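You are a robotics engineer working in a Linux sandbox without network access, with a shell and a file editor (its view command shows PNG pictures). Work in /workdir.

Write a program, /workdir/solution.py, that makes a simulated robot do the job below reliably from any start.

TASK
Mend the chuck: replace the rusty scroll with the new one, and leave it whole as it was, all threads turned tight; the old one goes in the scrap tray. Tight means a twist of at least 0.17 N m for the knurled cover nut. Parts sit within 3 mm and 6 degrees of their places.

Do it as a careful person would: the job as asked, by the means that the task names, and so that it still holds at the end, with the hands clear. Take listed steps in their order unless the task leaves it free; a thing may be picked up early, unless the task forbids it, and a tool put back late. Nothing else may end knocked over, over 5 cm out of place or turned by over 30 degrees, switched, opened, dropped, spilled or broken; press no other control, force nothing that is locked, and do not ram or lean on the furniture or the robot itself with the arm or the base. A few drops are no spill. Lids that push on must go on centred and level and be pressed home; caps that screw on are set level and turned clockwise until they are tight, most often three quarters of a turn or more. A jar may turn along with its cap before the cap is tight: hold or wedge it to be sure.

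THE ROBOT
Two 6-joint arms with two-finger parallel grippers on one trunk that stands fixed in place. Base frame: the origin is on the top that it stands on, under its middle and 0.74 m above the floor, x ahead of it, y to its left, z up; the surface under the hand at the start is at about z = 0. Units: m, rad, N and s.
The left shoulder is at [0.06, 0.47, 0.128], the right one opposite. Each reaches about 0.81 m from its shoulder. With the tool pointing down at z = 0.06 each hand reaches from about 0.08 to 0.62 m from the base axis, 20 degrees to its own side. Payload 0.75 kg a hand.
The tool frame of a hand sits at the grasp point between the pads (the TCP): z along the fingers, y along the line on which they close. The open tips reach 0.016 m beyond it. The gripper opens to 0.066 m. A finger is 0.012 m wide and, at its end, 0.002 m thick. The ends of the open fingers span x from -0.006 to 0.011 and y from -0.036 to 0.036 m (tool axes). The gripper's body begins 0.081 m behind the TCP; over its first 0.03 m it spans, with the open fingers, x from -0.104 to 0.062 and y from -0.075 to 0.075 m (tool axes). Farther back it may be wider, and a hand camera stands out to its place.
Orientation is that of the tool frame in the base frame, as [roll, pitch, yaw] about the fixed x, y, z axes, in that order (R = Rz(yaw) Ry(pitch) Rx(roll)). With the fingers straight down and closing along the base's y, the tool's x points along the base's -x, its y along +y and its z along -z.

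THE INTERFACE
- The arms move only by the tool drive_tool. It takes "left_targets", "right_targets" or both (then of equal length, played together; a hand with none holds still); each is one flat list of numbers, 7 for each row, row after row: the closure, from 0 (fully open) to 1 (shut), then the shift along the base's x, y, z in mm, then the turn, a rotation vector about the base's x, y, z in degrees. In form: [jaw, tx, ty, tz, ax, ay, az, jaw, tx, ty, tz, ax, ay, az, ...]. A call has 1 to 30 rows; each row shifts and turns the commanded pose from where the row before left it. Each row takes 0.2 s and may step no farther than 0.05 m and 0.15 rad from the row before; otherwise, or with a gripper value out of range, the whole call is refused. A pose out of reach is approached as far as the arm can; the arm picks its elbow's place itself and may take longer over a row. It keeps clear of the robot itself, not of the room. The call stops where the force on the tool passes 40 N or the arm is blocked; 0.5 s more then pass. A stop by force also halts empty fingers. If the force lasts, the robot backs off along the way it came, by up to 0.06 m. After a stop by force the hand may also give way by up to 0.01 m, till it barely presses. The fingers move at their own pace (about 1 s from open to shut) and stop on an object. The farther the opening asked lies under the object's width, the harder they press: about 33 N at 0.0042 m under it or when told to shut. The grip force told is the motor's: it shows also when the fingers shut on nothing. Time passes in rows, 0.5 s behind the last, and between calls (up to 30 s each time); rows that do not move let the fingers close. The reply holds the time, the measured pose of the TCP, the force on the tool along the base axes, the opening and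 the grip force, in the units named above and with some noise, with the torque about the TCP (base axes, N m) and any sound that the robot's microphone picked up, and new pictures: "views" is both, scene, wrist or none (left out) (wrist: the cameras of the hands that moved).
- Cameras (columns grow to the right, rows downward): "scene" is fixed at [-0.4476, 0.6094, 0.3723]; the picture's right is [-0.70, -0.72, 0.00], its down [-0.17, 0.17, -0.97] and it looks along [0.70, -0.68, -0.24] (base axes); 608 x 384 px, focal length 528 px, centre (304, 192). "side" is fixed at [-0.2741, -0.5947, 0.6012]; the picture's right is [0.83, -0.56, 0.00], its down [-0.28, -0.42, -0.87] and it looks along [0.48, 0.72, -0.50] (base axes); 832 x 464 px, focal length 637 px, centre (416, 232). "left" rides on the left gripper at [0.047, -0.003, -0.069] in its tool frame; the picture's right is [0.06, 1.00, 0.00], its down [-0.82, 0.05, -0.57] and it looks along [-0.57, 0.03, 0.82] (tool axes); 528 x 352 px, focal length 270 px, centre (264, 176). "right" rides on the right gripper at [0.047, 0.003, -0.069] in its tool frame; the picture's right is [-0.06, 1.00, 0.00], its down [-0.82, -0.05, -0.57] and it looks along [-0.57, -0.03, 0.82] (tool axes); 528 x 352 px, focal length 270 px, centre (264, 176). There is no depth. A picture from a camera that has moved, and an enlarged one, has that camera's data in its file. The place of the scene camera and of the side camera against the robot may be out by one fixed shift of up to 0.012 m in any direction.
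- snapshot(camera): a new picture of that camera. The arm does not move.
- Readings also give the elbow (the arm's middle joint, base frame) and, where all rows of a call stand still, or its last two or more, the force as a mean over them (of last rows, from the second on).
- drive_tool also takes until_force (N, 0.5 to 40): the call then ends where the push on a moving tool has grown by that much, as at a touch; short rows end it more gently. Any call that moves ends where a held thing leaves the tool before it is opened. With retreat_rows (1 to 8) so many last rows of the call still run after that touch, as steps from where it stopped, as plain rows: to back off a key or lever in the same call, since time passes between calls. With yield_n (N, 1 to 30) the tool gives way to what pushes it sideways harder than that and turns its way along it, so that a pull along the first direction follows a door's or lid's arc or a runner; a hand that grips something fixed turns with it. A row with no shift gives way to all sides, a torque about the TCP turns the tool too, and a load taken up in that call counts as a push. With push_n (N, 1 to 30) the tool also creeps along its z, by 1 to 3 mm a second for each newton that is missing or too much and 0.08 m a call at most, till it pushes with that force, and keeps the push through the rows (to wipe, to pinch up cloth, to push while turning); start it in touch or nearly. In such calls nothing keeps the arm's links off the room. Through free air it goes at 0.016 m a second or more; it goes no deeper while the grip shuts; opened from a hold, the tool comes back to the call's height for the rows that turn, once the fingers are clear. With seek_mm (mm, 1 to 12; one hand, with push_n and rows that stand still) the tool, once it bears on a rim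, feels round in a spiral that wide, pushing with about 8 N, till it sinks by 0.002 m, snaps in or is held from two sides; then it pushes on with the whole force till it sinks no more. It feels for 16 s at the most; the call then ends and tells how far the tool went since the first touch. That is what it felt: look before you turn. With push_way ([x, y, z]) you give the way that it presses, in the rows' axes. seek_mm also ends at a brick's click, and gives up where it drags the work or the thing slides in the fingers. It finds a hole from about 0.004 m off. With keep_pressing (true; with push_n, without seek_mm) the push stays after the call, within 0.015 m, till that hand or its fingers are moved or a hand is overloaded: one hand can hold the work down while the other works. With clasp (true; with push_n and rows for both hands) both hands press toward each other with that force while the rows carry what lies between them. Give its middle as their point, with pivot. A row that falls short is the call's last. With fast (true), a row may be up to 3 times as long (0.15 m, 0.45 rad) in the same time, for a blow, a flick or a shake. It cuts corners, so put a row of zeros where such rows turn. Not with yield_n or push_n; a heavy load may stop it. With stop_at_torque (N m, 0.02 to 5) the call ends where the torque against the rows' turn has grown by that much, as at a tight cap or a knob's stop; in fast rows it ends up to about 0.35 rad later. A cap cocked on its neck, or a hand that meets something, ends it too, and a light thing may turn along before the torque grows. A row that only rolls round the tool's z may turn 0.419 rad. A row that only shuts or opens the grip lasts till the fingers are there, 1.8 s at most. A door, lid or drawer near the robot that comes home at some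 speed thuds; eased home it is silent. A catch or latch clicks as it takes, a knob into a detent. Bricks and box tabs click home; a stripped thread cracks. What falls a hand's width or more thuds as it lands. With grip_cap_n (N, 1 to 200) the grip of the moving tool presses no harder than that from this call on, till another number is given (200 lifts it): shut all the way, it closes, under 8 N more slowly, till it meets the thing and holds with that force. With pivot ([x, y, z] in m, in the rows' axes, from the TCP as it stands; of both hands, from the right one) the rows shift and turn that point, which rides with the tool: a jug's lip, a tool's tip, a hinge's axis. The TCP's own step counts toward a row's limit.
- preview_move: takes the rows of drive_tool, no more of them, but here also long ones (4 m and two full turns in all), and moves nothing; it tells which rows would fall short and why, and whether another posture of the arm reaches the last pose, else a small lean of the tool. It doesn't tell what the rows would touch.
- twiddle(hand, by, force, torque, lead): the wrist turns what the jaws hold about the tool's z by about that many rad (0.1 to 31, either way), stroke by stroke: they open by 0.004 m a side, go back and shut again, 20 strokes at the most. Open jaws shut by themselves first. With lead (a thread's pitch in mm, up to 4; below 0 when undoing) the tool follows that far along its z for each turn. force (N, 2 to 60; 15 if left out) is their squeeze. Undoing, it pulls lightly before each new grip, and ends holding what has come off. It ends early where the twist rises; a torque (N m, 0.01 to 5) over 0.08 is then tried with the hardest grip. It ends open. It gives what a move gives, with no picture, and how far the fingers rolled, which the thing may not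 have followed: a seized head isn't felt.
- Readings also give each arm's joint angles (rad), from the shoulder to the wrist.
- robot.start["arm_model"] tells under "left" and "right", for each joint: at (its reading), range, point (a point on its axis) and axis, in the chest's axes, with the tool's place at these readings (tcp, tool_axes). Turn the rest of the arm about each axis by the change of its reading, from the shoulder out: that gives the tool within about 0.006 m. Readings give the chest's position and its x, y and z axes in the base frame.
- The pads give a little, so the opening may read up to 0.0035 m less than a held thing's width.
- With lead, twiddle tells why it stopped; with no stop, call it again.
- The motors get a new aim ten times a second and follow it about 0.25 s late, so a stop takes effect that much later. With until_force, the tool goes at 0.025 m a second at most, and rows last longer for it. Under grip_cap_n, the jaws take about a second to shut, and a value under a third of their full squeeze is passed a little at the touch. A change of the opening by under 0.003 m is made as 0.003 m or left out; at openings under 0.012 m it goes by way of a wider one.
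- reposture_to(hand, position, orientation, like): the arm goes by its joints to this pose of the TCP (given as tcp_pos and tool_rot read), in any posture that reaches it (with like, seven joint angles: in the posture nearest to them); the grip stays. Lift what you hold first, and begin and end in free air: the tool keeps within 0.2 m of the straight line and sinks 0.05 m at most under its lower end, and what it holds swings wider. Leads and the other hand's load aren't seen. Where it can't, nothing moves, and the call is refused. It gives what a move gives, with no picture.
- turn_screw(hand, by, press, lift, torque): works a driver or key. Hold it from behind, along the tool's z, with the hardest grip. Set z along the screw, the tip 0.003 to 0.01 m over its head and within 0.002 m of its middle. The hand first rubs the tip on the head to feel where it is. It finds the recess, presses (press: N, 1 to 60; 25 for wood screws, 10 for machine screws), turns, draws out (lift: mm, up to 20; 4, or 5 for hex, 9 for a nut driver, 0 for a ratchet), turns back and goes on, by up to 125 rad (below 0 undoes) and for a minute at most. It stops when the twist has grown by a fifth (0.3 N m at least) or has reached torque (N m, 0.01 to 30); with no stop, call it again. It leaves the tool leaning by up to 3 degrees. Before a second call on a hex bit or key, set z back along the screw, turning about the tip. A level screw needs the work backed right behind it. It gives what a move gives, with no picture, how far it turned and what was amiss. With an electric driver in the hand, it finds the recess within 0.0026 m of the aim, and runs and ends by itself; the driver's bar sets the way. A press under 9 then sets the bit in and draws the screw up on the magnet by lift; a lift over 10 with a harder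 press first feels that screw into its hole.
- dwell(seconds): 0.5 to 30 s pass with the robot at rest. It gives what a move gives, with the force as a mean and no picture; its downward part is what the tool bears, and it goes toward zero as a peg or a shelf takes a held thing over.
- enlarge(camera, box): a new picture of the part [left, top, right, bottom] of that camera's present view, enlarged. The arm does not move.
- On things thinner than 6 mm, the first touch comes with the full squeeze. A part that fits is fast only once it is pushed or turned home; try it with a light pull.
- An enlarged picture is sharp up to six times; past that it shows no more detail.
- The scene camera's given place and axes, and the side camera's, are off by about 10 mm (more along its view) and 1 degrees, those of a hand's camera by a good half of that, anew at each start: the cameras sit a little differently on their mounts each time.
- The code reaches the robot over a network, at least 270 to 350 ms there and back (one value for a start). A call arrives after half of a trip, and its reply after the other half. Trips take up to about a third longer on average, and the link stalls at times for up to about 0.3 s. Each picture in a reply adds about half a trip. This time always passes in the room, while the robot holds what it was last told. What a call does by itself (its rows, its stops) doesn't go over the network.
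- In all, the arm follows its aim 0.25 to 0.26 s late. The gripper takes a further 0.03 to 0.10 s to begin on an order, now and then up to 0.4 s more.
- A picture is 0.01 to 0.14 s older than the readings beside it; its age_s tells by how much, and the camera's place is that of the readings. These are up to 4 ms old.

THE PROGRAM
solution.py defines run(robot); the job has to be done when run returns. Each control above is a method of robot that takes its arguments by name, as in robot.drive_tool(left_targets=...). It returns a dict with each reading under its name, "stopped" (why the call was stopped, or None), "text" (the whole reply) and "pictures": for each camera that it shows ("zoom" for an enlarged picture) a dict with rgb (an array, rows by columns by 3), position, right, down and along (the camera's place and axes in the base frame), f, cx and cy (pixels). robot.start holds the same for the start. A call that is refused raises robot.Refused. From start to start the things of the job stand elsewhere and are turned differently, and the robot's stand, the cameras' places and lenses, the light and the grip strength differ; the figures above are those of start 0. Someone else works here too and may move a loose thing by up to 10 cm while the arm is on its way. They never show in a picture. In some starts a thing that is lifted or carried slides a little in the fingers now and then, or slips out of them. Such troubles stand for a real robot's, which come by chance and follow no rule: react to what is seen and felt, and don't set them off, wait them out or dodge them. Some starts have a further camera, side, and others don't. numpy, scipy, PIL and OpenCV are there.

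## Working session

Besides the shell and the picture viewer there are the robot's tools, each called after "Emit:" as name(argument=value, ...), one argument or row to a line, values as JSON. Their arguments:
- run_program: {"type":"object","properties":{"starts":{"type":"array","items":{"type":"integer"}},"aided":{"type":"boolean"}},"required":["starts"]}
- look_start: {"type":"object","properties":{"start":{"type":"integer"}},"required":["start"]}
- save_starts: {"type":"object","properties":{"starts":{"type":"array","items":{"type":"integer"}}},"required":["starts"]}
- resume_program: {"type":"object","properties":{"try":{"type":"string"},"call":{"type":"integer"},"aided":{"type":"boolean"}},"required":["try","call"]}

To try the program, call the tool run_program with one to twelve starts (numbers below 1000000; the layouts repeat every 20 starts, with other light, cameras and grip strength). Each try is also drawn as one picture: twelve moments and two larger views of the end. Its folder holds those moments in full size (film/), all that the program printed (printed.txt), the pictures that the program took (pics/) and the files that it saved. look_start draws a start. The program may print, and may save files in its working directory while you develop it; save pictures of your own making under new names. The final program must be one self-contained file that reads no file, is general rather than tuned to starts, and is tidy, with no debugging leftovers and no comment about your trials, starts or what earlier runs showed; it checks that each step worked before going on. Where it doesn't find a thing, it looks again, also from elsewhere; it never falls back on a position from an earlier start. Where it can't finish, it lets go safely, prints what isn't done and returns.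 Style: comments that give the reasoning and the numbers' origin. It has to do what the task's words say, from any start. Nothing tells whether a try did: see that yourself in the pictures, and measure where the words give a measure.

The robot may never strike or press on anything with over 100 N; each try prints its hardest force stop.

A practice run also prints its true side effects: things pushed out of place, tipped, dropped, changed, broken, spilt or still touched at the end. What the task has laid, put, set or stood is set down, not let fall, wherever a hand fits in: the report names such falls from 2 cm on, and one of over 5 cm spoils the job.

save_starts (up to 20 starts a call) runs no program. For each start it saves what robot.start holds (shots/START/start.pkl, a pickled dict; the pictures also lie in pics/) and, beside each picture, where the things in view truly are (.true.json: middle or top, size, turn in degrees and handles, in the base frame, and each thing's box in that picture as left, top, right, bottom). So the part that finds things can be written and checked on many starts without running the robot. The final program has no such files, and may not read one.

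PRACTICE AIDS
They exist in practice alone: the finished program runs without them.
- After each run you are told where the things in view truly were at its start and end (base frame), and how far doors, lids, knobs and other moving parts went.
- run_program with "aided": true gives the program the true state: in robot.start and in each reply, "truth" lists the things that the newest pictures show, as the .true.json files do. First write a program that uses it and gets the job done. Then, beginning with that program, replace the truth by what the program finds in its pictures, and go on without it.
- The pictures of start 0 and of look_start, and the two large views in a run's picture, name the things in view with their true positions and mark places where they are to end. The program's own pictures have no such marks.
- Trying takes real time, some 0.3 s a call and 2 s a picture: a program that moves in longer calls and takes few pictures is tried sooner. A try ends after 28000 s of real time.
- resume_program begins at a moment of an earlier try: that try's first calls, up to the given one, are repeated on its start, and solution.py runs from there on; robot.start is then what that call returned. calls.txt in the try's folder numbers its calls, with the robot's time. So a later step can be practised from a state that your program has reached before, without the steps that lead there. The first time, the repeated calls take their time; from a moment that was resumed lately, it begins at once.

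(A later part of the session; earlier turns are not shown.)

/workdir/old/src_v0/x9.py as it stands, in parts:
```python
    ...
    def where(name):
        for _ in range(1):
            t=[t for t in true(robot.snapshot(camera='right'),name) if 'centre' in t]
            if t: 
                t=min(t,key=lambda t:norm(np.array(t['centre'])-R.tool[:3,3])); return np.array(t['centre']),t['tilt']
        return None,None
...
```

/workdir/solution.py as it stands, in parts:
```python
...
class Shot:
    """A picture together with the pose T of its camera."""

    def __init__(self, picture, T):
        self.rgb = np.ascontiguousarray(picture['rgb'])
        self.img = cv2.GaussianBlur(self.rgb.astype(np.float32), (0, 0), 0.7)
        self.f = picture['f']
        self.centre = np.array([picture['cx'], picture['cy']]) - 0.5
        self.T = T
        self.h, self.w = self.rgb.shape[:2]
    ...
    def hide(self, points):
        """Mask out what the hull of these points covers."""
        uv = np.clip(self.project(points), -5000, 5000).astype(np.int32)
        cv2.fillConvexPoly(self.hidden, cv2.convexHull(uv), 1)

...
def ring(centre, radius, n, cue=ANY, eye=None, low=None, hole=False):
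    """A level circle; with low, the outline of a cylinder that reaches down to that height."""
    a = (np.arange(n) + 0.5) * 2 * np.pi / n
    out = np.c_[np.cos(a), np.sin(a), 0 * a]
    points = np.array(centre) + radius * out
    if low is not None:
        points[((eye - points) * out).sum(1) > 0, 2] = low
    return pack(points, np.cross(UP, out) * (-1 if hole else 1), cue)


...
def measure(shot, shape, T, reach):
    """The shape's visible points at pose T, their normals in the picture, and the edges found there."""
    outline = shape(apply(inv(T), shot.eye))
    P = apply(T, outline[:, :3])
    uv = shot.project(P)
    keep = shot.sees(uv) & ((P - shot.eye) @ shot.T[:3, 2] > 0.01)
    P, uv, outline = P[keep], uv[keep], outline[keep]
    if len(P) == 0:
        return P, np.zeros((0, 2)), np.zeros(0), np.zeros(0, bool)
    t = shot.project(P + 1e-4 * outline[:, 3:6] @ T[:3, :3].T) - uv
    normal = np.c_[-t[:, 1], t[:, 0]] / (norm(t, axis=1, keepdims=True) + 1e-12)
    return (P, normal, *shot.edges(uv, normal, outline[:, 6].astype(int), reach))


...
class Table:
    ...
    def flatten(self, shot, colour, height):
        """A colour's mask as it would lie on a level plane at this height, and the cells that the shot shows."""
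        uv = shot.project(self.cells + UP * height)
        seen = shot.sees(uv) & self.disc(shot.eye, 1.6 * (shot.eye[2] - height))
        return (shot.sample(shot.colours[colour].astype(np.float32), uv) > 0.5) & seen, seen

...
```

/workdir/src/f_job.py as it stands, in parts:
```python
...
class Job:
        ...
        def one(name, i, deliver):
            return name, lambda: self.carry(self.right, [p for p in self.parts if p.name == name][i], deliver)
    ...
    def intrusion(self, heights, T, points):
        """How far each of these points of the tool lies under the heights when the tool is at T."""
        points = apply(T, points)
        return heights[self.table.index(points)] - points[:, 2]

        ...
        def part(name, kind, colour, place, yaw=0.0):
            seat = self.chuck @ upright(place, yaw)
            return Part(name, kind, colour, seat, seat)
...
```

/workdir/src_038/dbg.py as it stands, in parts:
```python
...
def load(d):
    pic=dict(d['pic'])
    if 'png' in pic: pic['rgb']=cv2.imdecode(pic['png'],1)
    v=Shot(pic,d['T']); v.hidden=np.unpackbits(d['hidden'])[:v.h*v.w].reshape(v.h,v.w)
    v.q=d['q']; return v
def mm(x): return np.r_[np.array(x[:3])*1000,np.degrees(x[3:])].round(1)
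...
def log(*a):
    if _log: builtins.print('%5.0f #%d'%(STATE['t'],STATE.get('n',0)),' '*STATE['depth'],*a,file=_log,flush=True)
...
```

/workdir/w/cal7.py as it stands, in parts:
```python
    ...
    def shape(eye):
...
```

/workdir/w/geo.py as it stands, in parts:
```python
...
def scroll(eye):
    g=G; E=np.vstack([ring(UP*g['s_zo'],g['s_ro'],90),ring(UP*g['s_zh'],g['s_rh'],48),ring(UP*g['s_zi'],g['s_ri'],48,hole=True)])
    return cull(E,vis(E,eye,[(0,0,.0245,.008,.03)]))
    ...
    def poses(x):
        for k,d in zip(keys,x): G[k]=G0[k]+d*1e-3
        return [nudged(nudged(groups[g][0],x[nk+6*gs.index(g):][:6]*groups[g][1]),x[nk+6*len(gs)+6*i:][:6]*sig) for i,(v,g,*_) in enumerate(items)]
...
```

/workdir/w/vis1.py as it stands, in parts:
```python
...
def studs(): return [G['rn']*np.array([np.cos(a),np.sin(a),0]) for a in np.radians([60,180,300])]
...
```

```bash
cd /workdir && cp -r src src_039 && cat > src/a_geom.py <<'EOF'
"""Mend the chuck: replace its rusty scroll by the new one.

The chuck lies on its face. Three knurled nuts hold the back cover, the cover holds three pinions in their slots,
and the pinions lie over the scroll. The right hand takes these off in that order and parks them on bare table,
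the left hand sets the rusty scroll in the scrap tray, and the right hand builds the chuck up round the new scroll.

The fits have about a millimetre of play, while the fingertips lie millimetres and degrees from where they are
read. So each arm is first calibrated by its own camera against the chuck, and each part is measured before it is
gripped, again in the fingers, and once more in its seat. All places come from the pictures of the hand cameras.

Units are m, rad, N and N m. A pose is a 4 x 4 matrix, in the base frame unless it says otherwise.
"""
import contextlib
import dataclasses
import functools
import itertools
import math

import cv2
import numpy as np
from scipy import ndimage
from scipy.optimize import least_squares
from scipy.spatial.transform import Rotation


class Slipped(Exception):
    """The part is no longer in the fingers."""


class GiveUp(Exception):
    """The job cannot go on."""


# ------------------------------------------------------------------------------------------------------- Geometry

inv = np.linalg.inv
norm = np.linalg.norm
UP = np.array([0.0, 0.0, 1.0])
STILL = np.zeros(6)


def turn(vector):
    return Rotation.from_rotvec(vector).as_matrix()


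def rigid(R, p):
    T = np.eye(4)
    T[:3, :3], T[:3, 3] = R, p
    return T


def apply(T, points):
    return np.asarray(points) @ T[:3, :3].T + T[:3, 3]


def shifted(T, by):
    return rigid(T[:3, :3], T[:3, 3] + by)


def gap(A, B):
    """The shift and the turn (a rotation vector) that take pose A to pose B."""
    return np.r_[B[:3, 3] - A[:3, 3], Rotation.from_matrix(B[:3, :3] @ A[:3, :3].T).as_rotvec()]


def nudged(T, by):
    """Pose T moved by a gap."""
    return rigid(turn(by[3:]) @ T[:3, :3], T[:3, 3] + by[:3])


def level(angle):
    """The horizontal unit vector at this angle."""
    return np.array([math.cos(angle), math.sin(angle), 0.0])


def upright(p, yaw=0.0):
    return rigid(turn(UP * yaw), p)


def spun(T, angle):
    """Pose T turned about its own z."""
    return T @ upright([0, 0, 0], angle)


def downward(p, yaw, lean=0.0):
    """A tool pose with the fingers down and the camera looking toward yaw; lean tips the fingers that way."""
    return rigid(turn(UP * yaw) @ turn([0, -lean, 0]) @ np.diag([-1.0, 1.0, -1.0]), p)


def heading(T):
    return math.atan2(T[1, 0], T[0, 0])


def tilt(T):
    return math.acos(np.clip(T[2, 2], -1, 1))


def twist(A, B):
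    """How far pose B is turned from pose A about their z."""
    M = A[:3, :3].T @ B[:3, :3]
    return math.atan2(M[1, 0] - M[0, 1], M[0, 0] + M[1, 1])


def wrap(angle):
    return (angle + np.pi) % (2 * np.pi) - np.pi
EOF
cat > src/b_vision.py <<'EOF'


# --------------------------------------------------------------------------------------------- Measuring by edges
# There is no depth, but the parts' sizes are known. A shape is a function that gives, for an eye in the shape's
# own frame, its visible outline as rows of (point, tangent, cue); its pose is found by laying that on the edges.

# The cue says which colour lies inside an outline. That tells its edge from those of shadows and glints.
ANY, GREEN, BLUE, DARK = range(4)

# How far an edge is sought (pixels) in the rounds of a fit; 20 pixels are about 8 mm at a hand's working distance.
COARSE = (20, 14, 10, 7, 5, 3, 2, 2)
MEDIUM = COARSE[2:]


class Shot:
    """A picture together with the pose T of its camera."""

    def __init__(self, picture, T):
        self.rgb = np.ascontiguousarray(picture['rgb'])
        self.img = cv2.GaussianBlur(self.rgb.astype(np.float32), (0, 0), 0.7)
        self.f = picture['f']
        self.centre = np.array([picture['cx'], picture['cy']]) - 0.5       # OpenCV counts from a pixel's middle
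        self.T = T
        self.h, self.w = self.rgb.shape[:2]
        self.hidden = np.zeros((self.h, self.w), np.uint8)
        # Differences of logarithms do not change with the brightness; the 10 damps the grain in dark places.
        # Each cue is clipped to the span between the material and its usual background and scaled to about 80.
        logs = np.log(self.img + 10)
        r, g, b = logs[..., 0], logs[..., 1], logs[..., 2]
        green = np.clip(np.minimum(g - r, g - b + 0.12), -0.03, 0.18) * 400
        blue = np.clip(b - np.maximum(r, g), -0.05, 0.2) * 300
        dark = -np.clip(logs.mean(2), 3.6, 4.7) * 80 - np.maximum(blue, 20)
        self.cues = np.dstack([green, blue, dark]).astype(np.float32)

    @functools.cached_property
    def colours(self):
        """Masks of the materials. Colour is taken against the table's wood, which cancels the camera's cast;
        the bounds lie between the materials' log ratios of red to green and of green to blue."""
        logs = np.log(cv2.GaussianBlur(self.img, (0, 0), 0.8) + 10)
        red, yellow, light = logs[..., 0] - logs[..., 1], logs[..., 1] - logs[..., 2], logs.mean(2)
        table = (abs(red - 0.19) < 0.13) & (abs(yellow - 0.36) < 0.17) & (light > 4.3)
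        wood = [np.median(c[table]) for c in (red, yellow, light)] if table.mean() > 0.03 else (0.19, 0.34, 4.9)
        red, yellow, light = red - wood[0], yellow - wood[1], light - wood[2]
        return {'wood': (abs(red) < 0.085) & (abs(yellow) < 0.14) & (light > -0.85),
                'steel': (yellow < -0.13) & (red > -0.3) & (red < 0.02) & (light > -0.65),
                'grey': (yellow < -0.11) & (red > -0.3) & (red < 0.03),
                'rust': (red > 0.09) & (red < 0.55) & (yellow < 0.1),
                'red': red > 0.55,
                'green': (red < -0.33) & (yellow > -0.4),
                'black': (light < -0.85) & (red < 0.05) & (red > -0.33) & (yellow < -0.14)}

    @property
    def eye(self):
        return self.T[:3, 3]

    def project(self, points):
        X = (np.asarray(points) - self.eye) @ self.T[:3, :3]
        return self.f * X[..., :2] / np.maximum(X[..., 2:], 1e-4) + self.centre

    @staticmethod
    def sample(image, uv):
        return cv2.remap(image, uv[..., 0].astype(np.float32), uv[..., 1].astype(np.float32),
                         cv2.INTER_LINEAR, borderMode=cv2.BORDER_REPLICATE)

    def hide(self, points):
        """Mask out what the hull of these points covers."""
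        uv = np.clip(self.project(points), -5000, 5000).astype(np.int32)
        cv2.fillConvexPoly(self.hidden, cv2.convexHull(uv), 1)

    def sees(self, uv):
        i = np.clip(uv.round(), 0, [self.w - 1, self.h - 1]).astype(int)
        inside = (uv[..., 0] > 2) & (uv[..., 0] < self.w - 3) & (uv[..., 1] > 2) & (uv[..., 1] < self.h - 3)
        return inside & (self.hidden[i[..., 1], i[..., 0]] == 0)

    def edges(self, uv, normal, cue, reach):
        """The offsets along the outward normals of the best edges within reach, and which of them exist."""
        rows = np.arange(len(uv))
        along = np.c_[-normal[:, 1], normal[:, 0]][:, None]
        steps = np.arange(-reach - 1, reach + 1.01, 0.5)
        grid = uv[:, None] + steps[None, :, None] * normal[:, None]
        colour = sum(self.sample(self.img, grid + a * along) for a in (-1, 0, 1)) / 3
        change = norm(colour[:, 2:] - colour[:, :-2], axis=2)
        weight = np.sqrt(change)
        if cue.any():
            like = sum(self.sample(self.cues, grid + a * along) for a in (-1, 1))[rows, :, np.maximum(cue - 1, 0)] / 2
            fall = cv2.dilate(np.maximum(like[:, :-2] - like[:, 2:], 0), np.ones((1, 3)))
            weight = np.where(cue[:, None] > 0, np.sqrt(weight * fall) * (fall > 2), weight)
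        # An edge is a peak of the change that stands out of the grain (3 levels); the nearer ones count more.
        steps, middle = steps[1:-1], change[:, 1:-1]
        peak = (middle >= change[:, 2:]) & (middle > change[:, :-2]) & (middle > 3)
        score = weight[:, 1:-1] * peak * np.exp(-0.5 * (steps[1:-1] / (0.8 * reach)) ** 2)
        i = score.argmax(1) + 1
        a, b, c = change[rows, i - 1], change[rows, i], change[rows, i + 1]
        return steps[i] + 0.25 * (a - c) / np.minimum(a - 2 * b + c, -1e-6), score.max(1) > 0     # parabola's top


def measure(shot, shape, T, reach):
    """The shape's visible points at pose T, their normals in the picture, and the edges found there."""
    outline = shape(apply(inv(T), shot.eye))
    P = apply(T, outline[:, :3])
    uv = shot.project(P)
    keep = shot.sees(uv) & ((P - shot.eye) @ shot.T[:3, 2] > 0.01)
    P, uv, outline = P[keep], uv[keep], outline[keep]
    if len(P) == 0:
        return P, np.zeros((0, 2)), np.zeros(0), np.zeros(0, bool)
    t = shot.project(P + 1e-4 * outline[:, 3:6] @ T[:3, :3].T) - uv
    normal = np.c_[-t[:, 1], t[:, 0]] / (norm(t, axis=1, keepdims=True) + 1e-12)
    return (P, normal, *shot.edges(uv, normal, outline[:, 6].astype(int), reach))


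class Fit:
    """The pose T at which a shape's outline lies on the edges of a shot.

    prior is the expected pose and spread its standard deviations (shift, then turn). info is the inverse
    covariance that the edges give. Of so many visible points, the share score has an edge within 0.8 pixels:
    0.6 to 0.95 for a true fit and mostly under 0.55 for a false one.
    """

    def __init__(self, shot, shape, prior, spread, reaches, start=None):
        T = prior if start is None else start
        pull = np.diag(1 / np.array(spread, float) ** 2)
        self.info = np.zeros((6, 6))
        for reach in reaches:
            J, off = self.linearise(shot, shape, T, reach)
            if len(off) < 6:
                break
            x, x0 = np.zeros(6), gap(prior, T)
            for scale in np.geomspace(reach * 0.7, max(0.35, reach / 8), 6):      # stray edges fade out by steps
                w = 1 / (1 + ((off - J @ x) / scale) ** 2) ** 2 / max(0.7, reach / 3) ** 2
                self.info = J.T @ (J * w[:, None])
                x = np.linalg.solve(self.info + pull, J.T @ (w * off) - pull @ x0)
            T = nudged(T, x)
        zoom = max(1, round(shot.f / 270))          # the hand cameras' focal length is about 270 pixels
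        _, _, off, found = measure(shot, shape, T, 2.5 * zoom)
        self.T, self.points, self.hits = T, len(off), int((found & (abs(off) < 0.8 * zoom)).sum())
        self.score = self.hits / max(self.points, 1)

    @staticmethod
    def linearise(shot, shape, T, reach):
        """The offsets of the edges, and how the outline moves toward them as the pose is nudged."""
        P, normal, off, found = measure(shot, shape, T, reach)
        P, normal, R = P[found], normal[found], shot.T[:3, :3]
        X = (P - shot.eye) @ R
        g = (shot.f / X[:, 2:] * np.c_[normal, -(normal * X[:, :2]).sum(1) / X[:, 2]]) @ R.T
        return np.c_[g, np.cross(P - T[:3, 3], g)], off[found]


def best_fit(shot, shape, prior, spread, reaches, tries=6, enough=0.9):
    """The best of several fits that begin at scattered poses."""
    scatter = np.random.default_rng(0)
    best = None
    for i in range(tries):
        fit = Fit(shot, shape, prior, spread, reaches, nudged(prior, scatter.normal(0, 0.4, 6) * spread * (i > 0)))
        if best is None or fit.score * math.sqrt(fit.points) > best.score * math.sqrt(best.points):
            best = fit
        if best.score > enough:
            break
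    return best


def pack(points, tangents, cue):
    return np.c_[points, tangents, np.full(len(points), cue)]


def ring(centre, radius, n, cue=ANY, eye=None, low=None, hole=False):
    """A level circle; with low, the outline of a cylinder that reaches down to that height."""
    a = (np.arange(n) + 0.5) * 2 * np.pi / n
    out = np.c_[np.cos(a), np.sin(a), 0 * a]
    points = np.array(centre) + radius * out
    if low is not None:
        points[((eye - points) * out).sum(1) > 0, 2] = low
    return pack(points, np.cross(UP, out) * (-1 if hole else 1), cue)


def line(a, b, n, cue=ANY):
    return pack(a + (b - a) * (np.arange(n) + 0.5)[:, None] / n, np.tile((b - a) / norm(b - a), (n, 1)), cue)


def frustum(eye, z0, r0, z1, r1, cap, n):
    """The silhouette of a dark cone stump round z: its two flanks and its upper (cap 1) or lower (-1) end."""
    slope = (r0 - r1) / (z1 - z0)
    end = ring(UP * z1, r1, 28) if cap > 0 else ring(UP * z0, r0, 28)
    out = np.cross(end[:, 3:6], UP) + UP * slope
    edge = (((eye - end[:, :3]) * out).sum(1) > 0) != ((eye - end[:, :3])[:, 2] * cap > 0)
    parts, outward = [end[edge]], [out[edge] + UP * cap]
    half = math.acos(np.clip((r0 - slope * (eye[2] - z0)) / max(norm(eye[:2]), 1e-6), -1, 1))
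    for side in (1, -1):
        w = level(math.atan2(eye[1], eye[0]) + side * half)
        parts.append(line(r0 * w + UP * z0, r1 * w + UP * z1, n))
        outward.append(np.tile(w + UP * slope, (n, 1)))
    P, T = np.vstack(parts)[:, :3], np.vstack(parts)[:, 3:6]
    return pack(P, T * np.sign((np.cross(P - eye, T) * np.vstack(outward)).sum(1))[:, None], DARK)


def unhidden(parts, eye, cylinders):
    """The outlines' points that no upright cylinder (x, y, radius, bottom, top) hides from the eye."""
    outline = np.vstack(parts)
    P = outline[:, :3]
    d = eye - P
    rise = np.where(abs(d[:, 2]) < 1e-6, 1e-6, d[:, 2])
    hidden = np.zeros(len(P), bool)
    for x, y, radius, z0, z1 in cylinders:
        t0, t1 = np.sort(np.clip((np.array([z0, z1]) - P[:, 2:]) / rise[:, None], 0, 1), 1).T
        w = np.array([x, y]) - P[:, :2]
        t = np.clip((w * d[:, :2]).sum(1) / ((d[:, :2] ** 2).sum(1) + 1e-12), t0, t1)
        hidden |= (t1 > t0 + 1e-6) & (norm(w - t[:, None] * d[:, :2], axis=1) < radius)
    return outline[~hidden]
EOF
cat > src/c_shapes.py <<'EOF'


# ----------------------------------------------------------------------------------------- The chuck and its parts
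# All sizes are measured on the parts themselves, from close pictures, at the edges as a camera sees them.
# The chuck's frame lies on the table under its axis, with x through a pinion's slot.

SLOT_ANGLES = np.radians([0, 120, 240])
STUD_ANGLES = np.radians([60, 180, 300])
STUDS = [0.0555 * level(a) for a in STUD_ANGLES]
RIM, LID, STUD_TOP = 0.0878, 0.092, 0.1015      # heights of the body's rim, the cover's top and the studs' ends
THREAD = 0.006                                  # a nut takes the thread this far over its seat
PITCH = 0.001 / (2 * np.pi)                     # 1 mm a turn, in m a rad
DISC = UP * 0.011                               # the middle of a nut's knurled disc
TIGHT = 0.17                                    # the twist that the task asks for


def plate_outline(eye):
    """The blue plate under the chuck; its near sides show their lower edge, its far ones the upper."""
    corners = [np.array([0.0752 * x, 0.0853 * y, 0]) for x, y in ((1, 1), (-1, 1), (-1, -1), (1, -1))]
    sides = []
    for a, b in zip(corners, corners[1:] + corners[:1]):
        z = UP * (0.0017 if (eye - a) @ (a + b) > 0 else 0.0071)
        sides.append(line(a + z, b + z, 24, BLUE))
    return unhidden(sides, eye, [(0, 0, 0.064, 0.02, 0.087)])


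def closed_chuck(eye):
    """The cover's edge and hub, the plate, and the nuts' bores."""
    parts = [ring(UP * LID, 0.06235, 110, GREEN, eye, 0.0891), ring(UP * 0.1118, 0.02083, 30),
             ring(UP * 0.1118, 0.0149, 40), plate_outline(eye)]
    parts += [ring(s + UP * 0.1079, 0.00325, 14, DARK) for s in STUDS]
    nuts = [(*s[:2], 0.013, LID, 0.1075) for s in STUDS]
    return unhidden(parts, eye, nuts + [(0, 0, 0.0205, LID, 0.1115), (0, 0, 0.0615, 0.087, 0.0915)])


def open_chuck(eye):
    """The hub, the plate, the rim with its slots, and the studs' ends."""
    rim = np.vstack([ring(UP * RIM, 0.06245, 90), ring(UP * RIM, 0.048, 72, hole=True)])
    parts = [ring(UP * 0.0872, 0.0149, 30, DARK), ring(UP * 0.0872, 0.0191, 30), plate_outline(eye)]
    for a in SLOT_ANGLES:
        along, across = level(a), level(a + np.pi / 2)
        rim = rim[(abs(rim[:, :3] @ across) > 0.011) | (rim[:, :3] @ along < 0)]
        parts += [line(*[r * along + s * across + UP * RIM for r in (0.05, 0.06)], 8) for s in (0.0084, -0.0084)]
    parts += [ring(s + UP * STUD_TOP, 0.0019, 8) for s in STUDS]
    return unhidden(parts + [rim], eye, [(*s[:2], 0.003, RIM, 0.098) for s in STUDS])


def scroll_outline(eye):
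    """The toothed disc and the two edges of its hub."""
    hub = [ring(UP * 0.03046, 0.02485, 48), ring(UP * 0.03014, 0.01968, 48, hole=True)]
    return unhidden([ring(UP * 0.009, 0.04736, 90), *hub], eye, [(0, 0, 0.0245, 0.01, 0.03)])


def cover_outline(eye):
    """The plate, the two edges of its hub, and the holes for the studs."""
    rings = [ring(UP * 0.004, 0.06235, 110, GREEN, eye, 0.0011), ring(UP * 0.0238, 0.02083, 30),
             ring(UP * 0.0238, 0.0149, 40)] + [ring(s + UP * 0.004, 0.00368, 14, hole=True) for s in STUDS]
    return unhidden(rings, eye, [(0, 0, 0.0205, 0.004, 0.0235)])


def nut_outline(eye):
    """The top of an upright nut, which looks alike from all sides."""
    return np.vstack([ring(UP * 0.01576, 0.01205, 72), ring(UP * 0.0157, 0.00334, 32, DARK)])


def toppled_nut_outline(eye):
    """All edges of a nut: a knurled disc of 24 x 10 mm on a collar of 16 x 6 mm."""
    parts = [ring(UP * 0.0157, 0.00334, 24, DARK), ring(UP * 0, 0.00334, 24, DARK, hole=True),
             ring(UP * 0, 0.008, 40), ring(UP * 0.006, 0.012, 56), ring(UP * 0.016, 0.012, 56)]
    for radius, z0, z1, n in ((0.012, 0.006, 0.016, 10), (0.008, 0, 0.006, 4)):
        half = math.acos(min(1, radius / norm(eye[:2])))
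        flanks = [radius * level(math.atan2(eye[1], eye[0]) + a) for a in (half, -half)]
        parts += [line(w + UP * z0, w + UP * z1, n) for w in flanks]
    return unhidden(parts, eye, [(0, 0, 0.0118, 0.0061, 0.0156), (0, 0, 0.0078, 0.0001, 0.0061)])


def pinion_outline(eye):
    """The shaft and the toothed head. The pinion's x runs toward the head, so the axes are cycled."""
    eye = eye[[1, 2, 0]]
    shaft = unhidden([frustum(eye, -0.026, 0.0078, 0.01, 0.0078, -1, 22)], eye, [(0, 0, 0.0092, 0.0105, 0.018)])
    return np.vstack([shaft, frustum(eye, 0.01, 0.0099, 0.026, 0.00717, 1, 10)])[:, [2, 0, 1, 5, 3, 4, 6]]


@dataclasses.dataclass(eq=False)
class Kind:
    """What the parts of one kind have in common."""
    outline: object
    profile: tuple          # (place along the axis, radius) of the rings that bound it
    radius: float           # of its footprint
    grip: tuple             # the TCP's place in its frame: the tips, 16 mm further, stay off what it rests on
    pad: float              # how far along the tool's x that place lies from the TCP, toward the pads' middle
    widths: tuple           # the openings that are read while it is held, the proper one first
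    opening: float          # of the fingers on their way to it
    clear: float            # how far over its landing it comes free of the chuck
    blob: tuple             # radii of a disc that it fills and of one that holds it
    axis: int = 2           # of its frame, round which it is turned
    pitch: float = 0.0      # about its y, when it lies on the table
    landing: float = 0.0    # how far over its seat it stays when it is only put on

    @functools.cached_property
    def hull(self):
        points = np.vstack([ring(UP * z, radius, 16)[:, :3] for z, radius in self.profile])
        return np.roll(points, self.axis + 1, axis=1)


# Scroll and cover are taken by their hubs, a nut by its disc, a pinion by the tail that stands out of the chuck.
SCROLL = Kind(scroll_outline, ((0, 0.024), (0, 0.048), (0.009, 0.048), (0.031, 0.025)), radius=0.048,
              grip=(0, 0, 0.031), pad=0.003, widths=(0.0495,), opening=0.063, clear=0.0323, blob=(0.042, 0.054))
COVER = Kind(cover_outline, ((0, 0.03), (0, 0.063), (0.004, 0.063), (0.024, 0.021)), radius=0.063,
             grip=(0, 0, 0.023), pad=0.003, widths=(0.041,), opening=0.06, clear=0.0135, blob=(0.056, 0.07))
NUT = Kind(nut_outline, ((0, 0.008), (0.006, 0.012), (0.016, 0.012)), radius=0.013,
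           grip=(0, 0, 0.02), pad=0, widths=(0.0228,), opening=0.042, clear=0.0035, blob=(0.009, 0.018),
           landing=THREAD)
PINION = Kind(pinion_outline, ((-0.026, 0.0078), (-0.014, 0.0078), (-0.002, 0.0078), (0.01, 0.0099), (0.026, 0.0072)),
              radius=0.028, grip=(-0.02, 0, 0.0113), pad=0.003, widths=(0.0146, 0.051), opening=0.036, clear=0.021,
              blob=(0.007, 0.032), axis=0, pitch=-0.052)


class Part:
    """A part, its seat in the chuck, and the pose at which it is believed to be (None if unknown)."""

    def __init__(self, name, kind, colour, seat, pose=None):
        self.name, self.kind, self.colour, self.seat, self.pose = name, kind, colour, seat, pose

    @property
    def built_in(self):
        """Whether it is known to sit in its seat, and not just thought to be near it."""
        return self.pose is self.seat

    @property
    def over_seat(self):
        return norm(self.pose[:2, 3] - self.seat[:2, 3]) < 0.006

    @property
    def at_seat(self):
        return self.over_seat and abs(self.pose[2, 3] - self.seat[2, 3]) < 0.015

    def nearest_seat(self, T):
        """The seat, for the cover turned to the one of its three ways that is nearest to T."""
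        ways = SLOT_ANGLES if self.kind is COVER else [0]
        return min((spun(self.seat, a) for a in ways), key=lambda S: abs(twist(S, T)))

    def toppled(self, T):
        return self.kind is NUT and tilt(T) > 0.5

    def outline(self, T):
        return toppled_nut_outline if self.toppled(T) else self.kind.outline

    def standing(self, p, R):
        """The pose with the axes R whose middle is over p and whose lowest point is as high as p."""
        points = self.kind.hull @ R.T
        middle = R @ DISC if self.kind is NUT else np.zeros(3)
        return rigid(R, p - [middle[0], middle[1], points[:, 2].min()])

    def lying(self, p, yaw, tip=0.0):
        return self.standing(p, turn(UP * yaw) @ turn([0, self.kind.pitch + tip, 0]))

    def ways_to_lie(self, p):
        """The poses in which it may rest at p. A nut may be upside down, on both its rims (56 degrees) or on edge."""
        around = np.radians(range(0, 360, 20))
        if self.kind is NUT:
            toppled = [self.lying(p, yaw, tip) for yaw in around for tip in (0.98, np.pi / 2)]
            return [self.lying(p, 0), self.lying(p, 0, np.pi), *toppled]
        if self.kind is COVER:
            return [self.lying(p, heading(self.pose) + a) for a in np.radians(range(-50, 51, 10))]
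        return [self.lying(p, yaw) for yaw in (around if self.kind is PINION else [0])]

    def discs(self):
        """The part as discs (middle, radius, top) for the height map."""
        axis = self.pose[:3, self.kind.axis]
        middles = [(self.pose[:3, 3] + along * axis, radius) for along, radius in self.kind.profile]
        return [(p, radius, p[2] + radius * norm(axis[:2])) for p, radius in middles]

    def grasp(self, yaw, lean=0.0):
        """The tool's pose in the part's frame, leant about the pads (10 mm past the TCP).
        A pinion is taken by its tail or, with the hand a quarter turn off, by its two ends."""
        T = downward(np.multiply(self.kind.grip, [math.cos(yaw) ** 2, 1, 1]) - UP * 0.01, yaw, lean)
        return shifted(T, -self.kind.pad * T[:3, 0] - 0.01 * T[:3, 2])

    def opening(self, T):
        """How far the fingers open to take it with the tool at T."""
        endwise = self.kind is PINION and abs(T[:3, 1] @ self.pose[:3, 0]) > 0.7
        return OPEN if endwise else self.kind.opening
EOF
cat > src/d_arm.py <<'EOF'


# -------------------------------------------------------------------------------------------------------- The arms

OPEN = 0.066                        # the gripper's widest opening
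MIDDLE = [132, 88, 396, 264]        # the middle half of a hand camera's picture, which holds the fingertips

# The joints' friction shows in the upward force on a free tool: up to 4 N going down and -10 N going up.
# So a light touch and a pull are told from it at these values, and an obstacle at a good deal more.
TOUCH, PULL, BLOCKED, STUCK = 9, -11, 16, -26

# Corners along the silhouette of the finger on the tool's +y side, and the hull of all of it, with the jaws shut.
# The tips' place is the given one (16 mm past the TCP); the rest is measured in the hand's own pictures.
FINGER = np.array([[-0.01217, 0.00292, -0.014], [-0.00127, -0.00012, 0.016], [0.00856, -0.00012, 0.016],
                   [0.00856, 0.00197, 0.016], [0.01453, 0.01515, -0.014]])
FINGER_HULL = np.array([[-0.003, -0.001, 0.017], [0.010, -0.001, 0.017], [0.010, 0.004, 0.017], [0.016, 0.017, -0.014],
                        [0.024, 0.036, -0.045], [-0.014, 0.002, -0.014], [-0.026, 0.004, -0.05], [0.022, 0.004, -0.05]])


def on_both_fingers(points, width):
    return [(np.asarray(points) + [0, width / 2, 0]) * [1, side, 1] for side in (1, -1)]


def finger_outline(width):
    parts = []
    for side, corners in zip((1, -1), on_both_fingers(FINGER, width)):
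        for i, n in ((0, 30), (1, 14), (3, 30)):
            a, b = corners[i], corners[i + 1]
            a, b = a + (b - a) * 0.05, b + (a - b) * 0.05           # the corners are blurred
            parts.append(line(a, b, n, DARK) if side < 0 else line(b, a, n, DARK))
    outline = np.vstack(parts)
    return lambda eye: outline


def hand_points(width):
    """Points on the underside of the fingers, the camera and the gripper's body (as given), in the tool frame."""
    finger = [(0.004, 0.002, 0.016), (-0.012, 0.008, -0.014), (0.015, 0.015, -0.014), (-0.025, 0.02, -0.045),
              (0.025, 0.036, -0.045)]
    camera = [(x, y, -0.055) for x in (0.04, 0.07) for y in (-0.02, 0, 0.02)]
    body = [(x, y, -0.081) for x in np.linspace(-0.104, 0.062, 8) for y in np.linspace(-0.075, 0.075, 7)]
    return np.vstack([*on_both_fingers(finger, width), camera, body])


class Chain:
    """The kinematics of one arm, from the robot's arm_model."""

    JOINTS = [0, 1, 3, 4, 5, 6]     # of the seven angles that are read, the third never moves

    def __init__(self, start, side):
        model = start['arm_model'][side]
        chest = UP * round(start['chest position'][2], 3)
        axes = np.array(model['axis'])[self.JOINTS]
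        self.axes = axes / norm(axes, axis=1)[:, None]
        self.points = np.array(model['point'])[self.JOINTS] + chest
        self.q0 = np.array(model['at'])[self.JOINTS]
        self.limits = np.array(model['range'])[self.JOINTS]
        self.T0 = rigid(Rotation.from_matrix(np.array(model['tool_axes']).T).as_matrix(), model['tcp'] + chest)

    def forward(self, q):
        """The tool's pose and the Jacobian."""
        R, t, axes, points = np.eye(3), np.zeros(3), [], []
        for axis, point, Q in zip(self.axes, self.points, turn(self.axes * (q - self.q0)[:, None])):
            axes.append(R @ axis)
            points.append(R @ point + t)
            t = t + R @ (point - Q @ point)
            R = R @ Q
        T = rigid(R, t) @ self.T0
        return T, np.vstack([np.cross(axes, T[:3, 3] - np.array(points)).T, np.array(axes).T])

    def inverse(self, T, q):
        """The joint angles for T, by Newton's method from q."""
        q = np.array(q, float)
        for _ in range(40):
            now, J = self.forward(q)
            step = np.linalg.solve(J.T @ J + 1e-6 * np.eye(6), J.T @ gap(now, T))
            size = abs(step).max()
            q += step * min(1.0, 0.4 / max(size, 1e-9))
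            if size < 1e-6:
                break
        return q


class Hand:
    """One arm with its gripper and camera. Its poses are calibrated ones, not readings."""

    # The errors are the joints' offsets, the camera's shift and turn on its mount, and the shift of the arm's foot.
    # Their likely sizes follow from the given 2 to 6 degrees at the tool and 6 mm and 0.6 degrees at the camera.
    SPREAD = np.r_[[0.05] * 6, [0.006] * 3, [0.01] * 3, 0.03, 0.03, 0.012]

    # From command against reading, joint by joint: at rest the command leads by SAG, give or take PLAY (friction).
    SAG = np.array([0, -12, -12, 0, 2, 0]) * 1e-3
    PLAY = np.array([4, 12, 10, 3.5, 3.5, 4]) * 1e-3

    ROLL = np.eye(6)[5]             # the last joint alone

    def __init__(self, robot, side):
        self.robot, self.side = robot, side
        self.chain = Chain(robot.start, side)
        self.shoulder = self.chain.points[0] * [1, 1, 0]
        self.errors = np.zeros(15)
        self.sightings, self.finger_sightings = [], []
        self.closure = 0.0
        self.slack = np.zeros(6)                # where the commands stand within the joints' play
        self.strain = np.zeros(6)               # how far they have gone past it since the hand was last free
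        self.load, self.held = None, None       # the part in the fingers and its pose in the tool frame
        self.take(robot.start)
        picture = robot.start['pictures'][side]
        axes = Rotation.from_matrix(np.array([picture['right'], picture['down'], picture['along']]).T).as_matrix()
        self.nominal_mount = inv(self.chain.forward(self.q)[0]) @ rigid(axes, picture['position'])

    def take(self, reply):
        """Keep a reply's readings. Joint angles and pose are rounded apart, so fusing them gains a digit."""
        def get(name):
            return reply[f'{self.side}_{name}']
        q = np.array(get('joint angles'))[Chain.JOINTS]
        T, J = self.chain.forward(q)
        told = rigid(Rotation.from_euler('xyz', get('tool_rot')).as_matrix(), get('tcp_pos'))
        w = np.array([6, 6, 6, 1, 1, 1.0])          # places are told to 0.1 mm, angles to 1 mrad
        self.q = q + np.linalg.lstsq(np.vstack([J * w[:, None], np.eye(6)]),
                                     np.r_[gap(T, told) * w, np.zeros(6)], rcond=None)[0]
        self.width, self.grip = get('gripper_width'), get('gripper_force')
        self.force = np.array(reply.get(f'{self.side}_mean force', get('ft_force')))
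        self.torque = np.array(get('torque'))

    # Calibration: the fingers in the picture tie the camera to the tool, and the chuck ties it to the table.

    def tool_at(self, q, errors=None):
        errors = self.errors if errors is None else errors
        return shifted(self.chain.forward(q + errors[:6])[0], errors[12:])

    def mount_at(self, errors):
        return nudged(self.nominal_mount, errors[6:12])

    @property
    def tool(self):
        return self.tool_at(self.q)

    @property
    def mount(self):
        return self.mount_at(self.errors)

    def calibrate(self):
        """Find the errors that explain all sightings best."""
        def misfit(x):
            errors = x * self.SPREAD
            mount = self.mount_at(errors)
            chuck = [w @ gap(self.tool_at(q, errors) @ mount @ seen, truly) for q, seen, truly, w in self.sightings]
            fingers = [w @ gap(mount @ seen, np.eye(4)) for seen, w in self.finger_sightings]
            return np.concatenate([x, *chuck, *fingers])
        self.errors = least_squares(misfit, self.errors / self.SPREAD, method='lm').x * self.SPREAD

    @staticmethod
    def weight(fit, floor):
        """A fit's weight, from its own covariance (doubled, as neighbouring edges err alike) and a floor."""
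        covariance = 2 * inv(fit.info + np.diag([1e2] * 3 + [1.0] * 3)) + floor
        return np.linalg.cholesky(inv(covariance)).T

    def add_sighting(self, shot, fit, truly):
        """Calibrate by a fit of something that truly has this pose. Each joint may be 0.6 mrad off its reading."""
        J = self.chain.forward(shot.q)[1]
        J[:3] += np.cross(J[3:].T, truly[:3, 3] - self.tool_at(shot.q)[:3, 3]).T
        floor = J @ J.T * 0.0006 ** 2 + np.diag([0.0001 ** 2] * 3 + [0.001 ** 2] * 3)
        self.sightings.append((shot.q, inv(shot.T) @ fit.T, truly, self.weight(fit, floor)))
        self.calibrate()
        shot.T = self.tool_at(shot.q) @ self.mount

    def sight_fingers(self, width):
        """Calibrate the camera by the fingers at this opening; the first time it may be far off."""
        self.set_jaws(width)
        shot = Shot(self.picture(MIDDLE if width < 0.05 else None), self.mount)
        first = not self.finger_sightings
        spread = np.array([0.008 if first else 0.002] * 3 + [0.01] * 3)
        fit = best_fit(shot, finger_outline(self.width), np.eye(4), spread,
                       (40, 28) + COARSE if first else COARSE, tries=12, enough=0.8)
        if fit.score > 0.6:
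            floor = np.diag([0.0001 ** 2] * 3 + [0.003 ** 2] * 3)
            self.finger_sightings.append((inv(shot.T) @ fit.T, self.weight(fit, floor)))
            self.calibrate()
        self.set_jaws(OPEN)

    def picture(self, box=None):
        if box is None:
            return self.robot.snapshot(camera=self.side)['pictures'][self.side]
        return self.robot.enlarge(camera=self.side, box=box)['pictures']['zoom']

    def look(self, box=None):
        """A shot from the hand's camera with the fingers masked out; it keeps the joint angles q."""
        shot = Shot(self.picture(box), self.tool @ self.mount)
        shot.q = self.q
        for finger in on_both_fingers(FINGER_HULL, self.width):
            shot.hide(apply(self.tool, finger))
        return shot

    # Reach

    def joints_for(self, T, near):
        """The joint readings, near these, at which the tool stands at T."""
        return self.chain.inverse(shifted(T, -self.errors[12:]), near + self.errors[:6]) - self.errors[:6]

    def outward(self, p):
        """The direction from the shoulder to this point."""
        return math.atan2(*(p - self.shoulder)[1::-1])

    def reaches(self, T):
        """Whether the tool gets to T with the elbow up and bent, the wrist near its plane and all joints in range."""
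        waist = wrap(self.outward(T[:3, 3]) - self.outward(self.tool[:3, 3]) + self.q[0])
        q = np.array([waist, 0.2, 1.3, 0, 1.5, 0])          # a posture with the tool down, at half reach
        q[5] = twist(self.tool_at(q), T)
        q = self.joints_for(T, q)
        q[5] = wrap(q[5])
        low, high = self.chain.limits.T
        return (norm(gap(self.tool_at(q), T)) < 1e-3 and q[2] > 0.4 and abs(q[3]) < 1
                and (q > low + 0.08).all() and (q < high - 0.08).all())

    def within_reach(self, T, pivot=None, most=0.6):
        """T, or T leant outward about the pivot by as little as brings it within reach; None if nothing does."""
        pivot = T[:3, 3] if pivot is None else pivot
        across = np.cross(level(self.outward(T[:3, 3])), UP)
        turns = (turn(across * lean) for lean in np.arange(0, most + 0.01, 0.05))
        return next(filter(self.reaches, (rigid(R, pivot - R @ pivot) @ T for R in turns)), None)

    # Motion. Each of the first four tells whether the robot stopped it.

    def drive(self, steps, **options):
        """Play rows of shift and turn, 30 a call, and watch that the load is still there."""
        for i in range(0, len(steps), 30):
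            rows = [float(x) for s in steps[i:i + 30] for x in (self.closure, *(s[:3] * 1000), *np.degrees(s[3:]))]
            reply = self.robot.drive_tool(**{f'{self.side}_targets': rows}, **options)
            self.take(reply)
            if reply['stopped']:        # the command is then set to the measured pose
                self.slack, self.strain = np.clip(-self.SAG, -self.PLAY, self.PLAY), np.zeros(6)
            if self.load and not self.holds(self.load):
                raise Slipped
            if reply['stopped']:
                return True
        return False

    def follow(self, path, rest=0, **options):
        """Take the joints through these readings and rest for so many rows. A joint that reverses stands still till
        its play is taken up, so its command is sent ahead, but only 0.4 of the play past the middle, lest it overshoot.
        """
        q, slack = self.q, self.slack
        begin = aim = q + self.SAG + slack
        pose, rows = self.chain.forward(aim)[0], []
        longest = 0.42 if options.get('fast') else 0.145        # a row may turn 0.45 or 0.15 rad and shift 0.05 m
        for step in np.diff([q, *path], axis=0):
            way = np.sign(step) * (abs(step) > 0.0011)          # smaller steps are lost in the readings' rounding
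            taken = np.where(way != 0, way * np.maximum(way * slack, 0.4 * self.PLAY), slack)
            aim, slack = aim + step + taken - slack, taken
            row = gap(pose, self.chain.forward(aim)[0])
            pieces = math.ceil(max(norm(row[:3]) / 0.048, norm(row[3:]) / longest, 1e-6))
            row /= pieces
            row[:3] = row[:3].round(4)
            for _ in range(pieces):
                rows.append(row)
                pose = nudged(pose, row)
        stopped = self.drive(rows + [STILL] * rest, **options)
        if not stopped:
            lead = self.slack + (aim - begin) - (self.q - q)
            self.slack = np.clip(lead, -self.PLAY, self.PLAY)
            self.strain = self.strain + lead - self.slack
        return stopped

    def move(self, *targets, step=0.02, rest=0):
        return self.follow(self.path_to(targets, step), rest)

    def roll(self, angle, step=0.38, **options):
        """Turn the last joint alone, which keeps the fingers on their axis; above 0 is clockwise from behind."""
        n = max(1, math.ceil(abs(angle) / step))
        return self.follow([self.q + self.ROLL * angle * k / n for k in range(1, n + 1)], fast=step > 0.14, **options)

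    def path_to(self, targets, step):
        """Joint readings along straight lines through the poses; the last joint goes the way that its range allows."""
        path, q, T = [], self.q, self.tool
        for target in targets:
            spin = twist(T, target)
            T, roll, q = spun(T, spin), q[5], q + self.ROLL * spin
            way = gap(T, target)
            change = np.clip(wrap(self.joints_for(target, q)[5]), *self.chain.limits[5] * 0.99) - roll
            n = max(1, math.ceil(max(norm(way[:3]) / step, norm(way[3:]) / 0.11, abs(change) / 0.13)))
            for k in range(1, n + 1):
                q = self.joints_for(nudged(T, way * k / n), q)
                path.append(np.r_[q[:5], roll + change * k / n])
            q, T = path[-1], target
        return path

    def rise(self, by):
        self.move(shifted(self.tool, UP * by))

    def settle(self, T, sideways=0.0006, height=0.0015, tries=6):
        """Correct the pose till it is within these bounds of T, but not against something that bears."""
        for _ in range(tries):
            miss = gap(self.tool, T)
            there = norm(miss[:2]) < sideways and abs(miss[2]) < height and norm(miss[3:]) < 0.012
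            if there or self.force[2] > TOUCH + 2 or self.move(T):
                return

    def descend(self, T):
        """Come down on T in ever shorter steps, each from the measured pose; False if something is in the way."""
        for above in (0.03, 0.02, 0.012, 0.006, 0.003, 0):
            if above == 0 or above < self.tool[2, 3] - T[2, 3]:
                if self.move(shifted(T, UP * above)) or self.force[2] > BLOCKED:
                    return False
        self.settle(T, 0.001, 0.002, 5)
        self.strain = np.zeros(6)
        return norm(gap(self.tool, T)[:3]) < 0.004

    def touch(self, T=None, depth=0.0):
        """Go down to T, or straight down, and on by depth, till something bears. Steps of 3 mm add 20 N at most.
        Once a step has stalled, the next ones go straight down, so as not to strain the hand sideways."""
        T, stalls = shifted(self.tool if T is None else T, -UP * depth), 0
        while stalls < 3 and self.force[2] < TOUCH and (high := self.tool[2, 3] - T[2, 3]) > 0.001:
            self.move(shifted(self.tool, -UP * 0.003) if stalls else shifted(T, UP * max(0, high - 0.003)))
            stalls = stalls + 1 if self.tool[2, 3] - T[2, 3] > high - 0.0008 else 0

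    def relax(self):
        """Take back what the commands have gained on the blocked joints, or the hand springs aside as it opens."""
        aim = self.q + self.SAG + self.slack
        row = gap(self.chain.forward(aim + self.strain)[0], self.chain.forward(aim - self.slack / 2)[0])
        self.slack, self.strain = self.slack / 2, np.zeros(6)
        self.drive([row / 2] * 2)

    # Grip

    def set_jaws(self, width):
        if width > 0:
            self.load = None
        self.closure = float(np.clip(1 - width / OPEN, 0, 1))
        self.drive([STILL] * 2)

    def holds(self, part):
        """The grip force also shows on nothing, so the opening must be the part's, within the pads' give."""
        return self.grip > 10 and any(abs(self.width - width) < 0.004 for width in part.kind.widths)

    @property
    def skew(self):
        """By how much the load's z is tipped from the tool's, about the tool's y."""
        return math.atan2(self.held[0, 2], -self.held[2, 2])

    @property
    def awkward(self):
        """Whether the load is held too far from the proper way to be put in."""
        k = self.load.kind
        return self.held[0, 0] > -0.93 if k is PINION else abs(self.skew) > (0.12 if k is NUT else 0.3)
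EOF
cat > src/e_table.py <<'EOF'


# ------------------------------------------------------------------------------------------------------- The table

class Table:
    """A map of the table, as far as the arms reach: where bare wood was seen, and how high the rest may stand."""

    CELL = 0.004
    CORNER = np.array([-0.16, -0.88])

    def __init__(self):
        x, y = np.mgrid[:220, :380] * self.CELL
        self.cells = np.dstack([x + self.CORNER[0], y + self.CORNER[1], 0 * x])
        self.bare = np.zeros(x.shape, bool)

    def disc(self, centre, radius):
        return (self.cells[..., 0] - centre[0]) ** 2 + (self.cells[..., 1] - centre[1]) ** 2 < radius ** 2

    def index(self, points):
        i = ((points[..., :2] - self.CORNER) / self.CELL).round().astype(int)
        i = np.clip(i, 0, np.array(self.bare.shape) - 1)
        return i[..., 0], i[..., 1]

    def flatten(self, shot, colour, height):
        """A colour's mask as it would lie on a level plane at this height, and the cells that the shot shows.
        Rays flatter than 32 degrees are left out, as a small tilt of the camera moves them far."""
        uv = shot.project(self.cells + UP * height)
        seen = shot.sees(uv) & self.disc(shot.eye, 1.6 * (shot.eye[2] - height))
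        return (shot.sample(shot.colours[colour].astype(np.float32), uv) > 0.5) & seen, seen

    def note(self, shot):
        self.bare |= self.flatten(shot, 'wood', 0)[0]

    def blobs(self, shot, colour, height, inner, outer):
        """Places where the colour, at this height, fills the inner radius and ends within the outer; best first."""
        mask, seen = (m.astype(np.float32) for m in self.flatten(shot, colour, height))
        n = int(outer / self.CELL) + 4
        r = np.hypot(*np.mgrid[-n:n + 1, -n:n + 1]) * self.CELL

        def share(region):
            kernel = region.astype(np.float32) / region.sum()
            return cv2.filter2D(mask, -1, kernel) / np.maximum(cv2.filter2D(seen, -1, kernel), 0.6)
        score = cv2.GaussianBlur(share(r <= inner) - share((r > outer) & (r <= outer + 0.012)), (0, 0), 1.2)
        peaks = (score == ndimage.maximum_filter(score, n)) & (score > 0.4)
        return list(self.cells[peaks][np.argsort(-score[peaks])])

    def heights(self, things):
        """The height of each cell, given the known things as (centre, radius, top). Whatever else covers the wood
        is taken to rise from its front edge like the leaflet, the tallest thing here: by 61 degrees to 0.27 m."""
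        known = np.zeros(self.bare.shape)
        for centre, radius, top in things:
            known = np.maximum(known, self.disc(centre, radius) * top)
        unknown = ndimage.binary_opening(~self.bare & (known == 0) & (self.cells[..., 0] > 0), iterations=2)
        rows = np.arange(len(unknown))[:, None]
        depth = (rows - np.maximum.accumulate(rows * ~unknown, axis=0)) * self.CELL
        guessed = ndimage.maximum_filter1d(np.minimum(1.8 * depth, 0.27), 15, axis=1)
        return np.maximum(known, guessed)

    def intrusion(self, heights, T, points):
        """How far each of these points of the tool lies under the heights when the tool is at T."""
        points = apply(T, points)
        return heights[self.index(points)] - points[:, 2]
EOF
```

```text
(no output)
```

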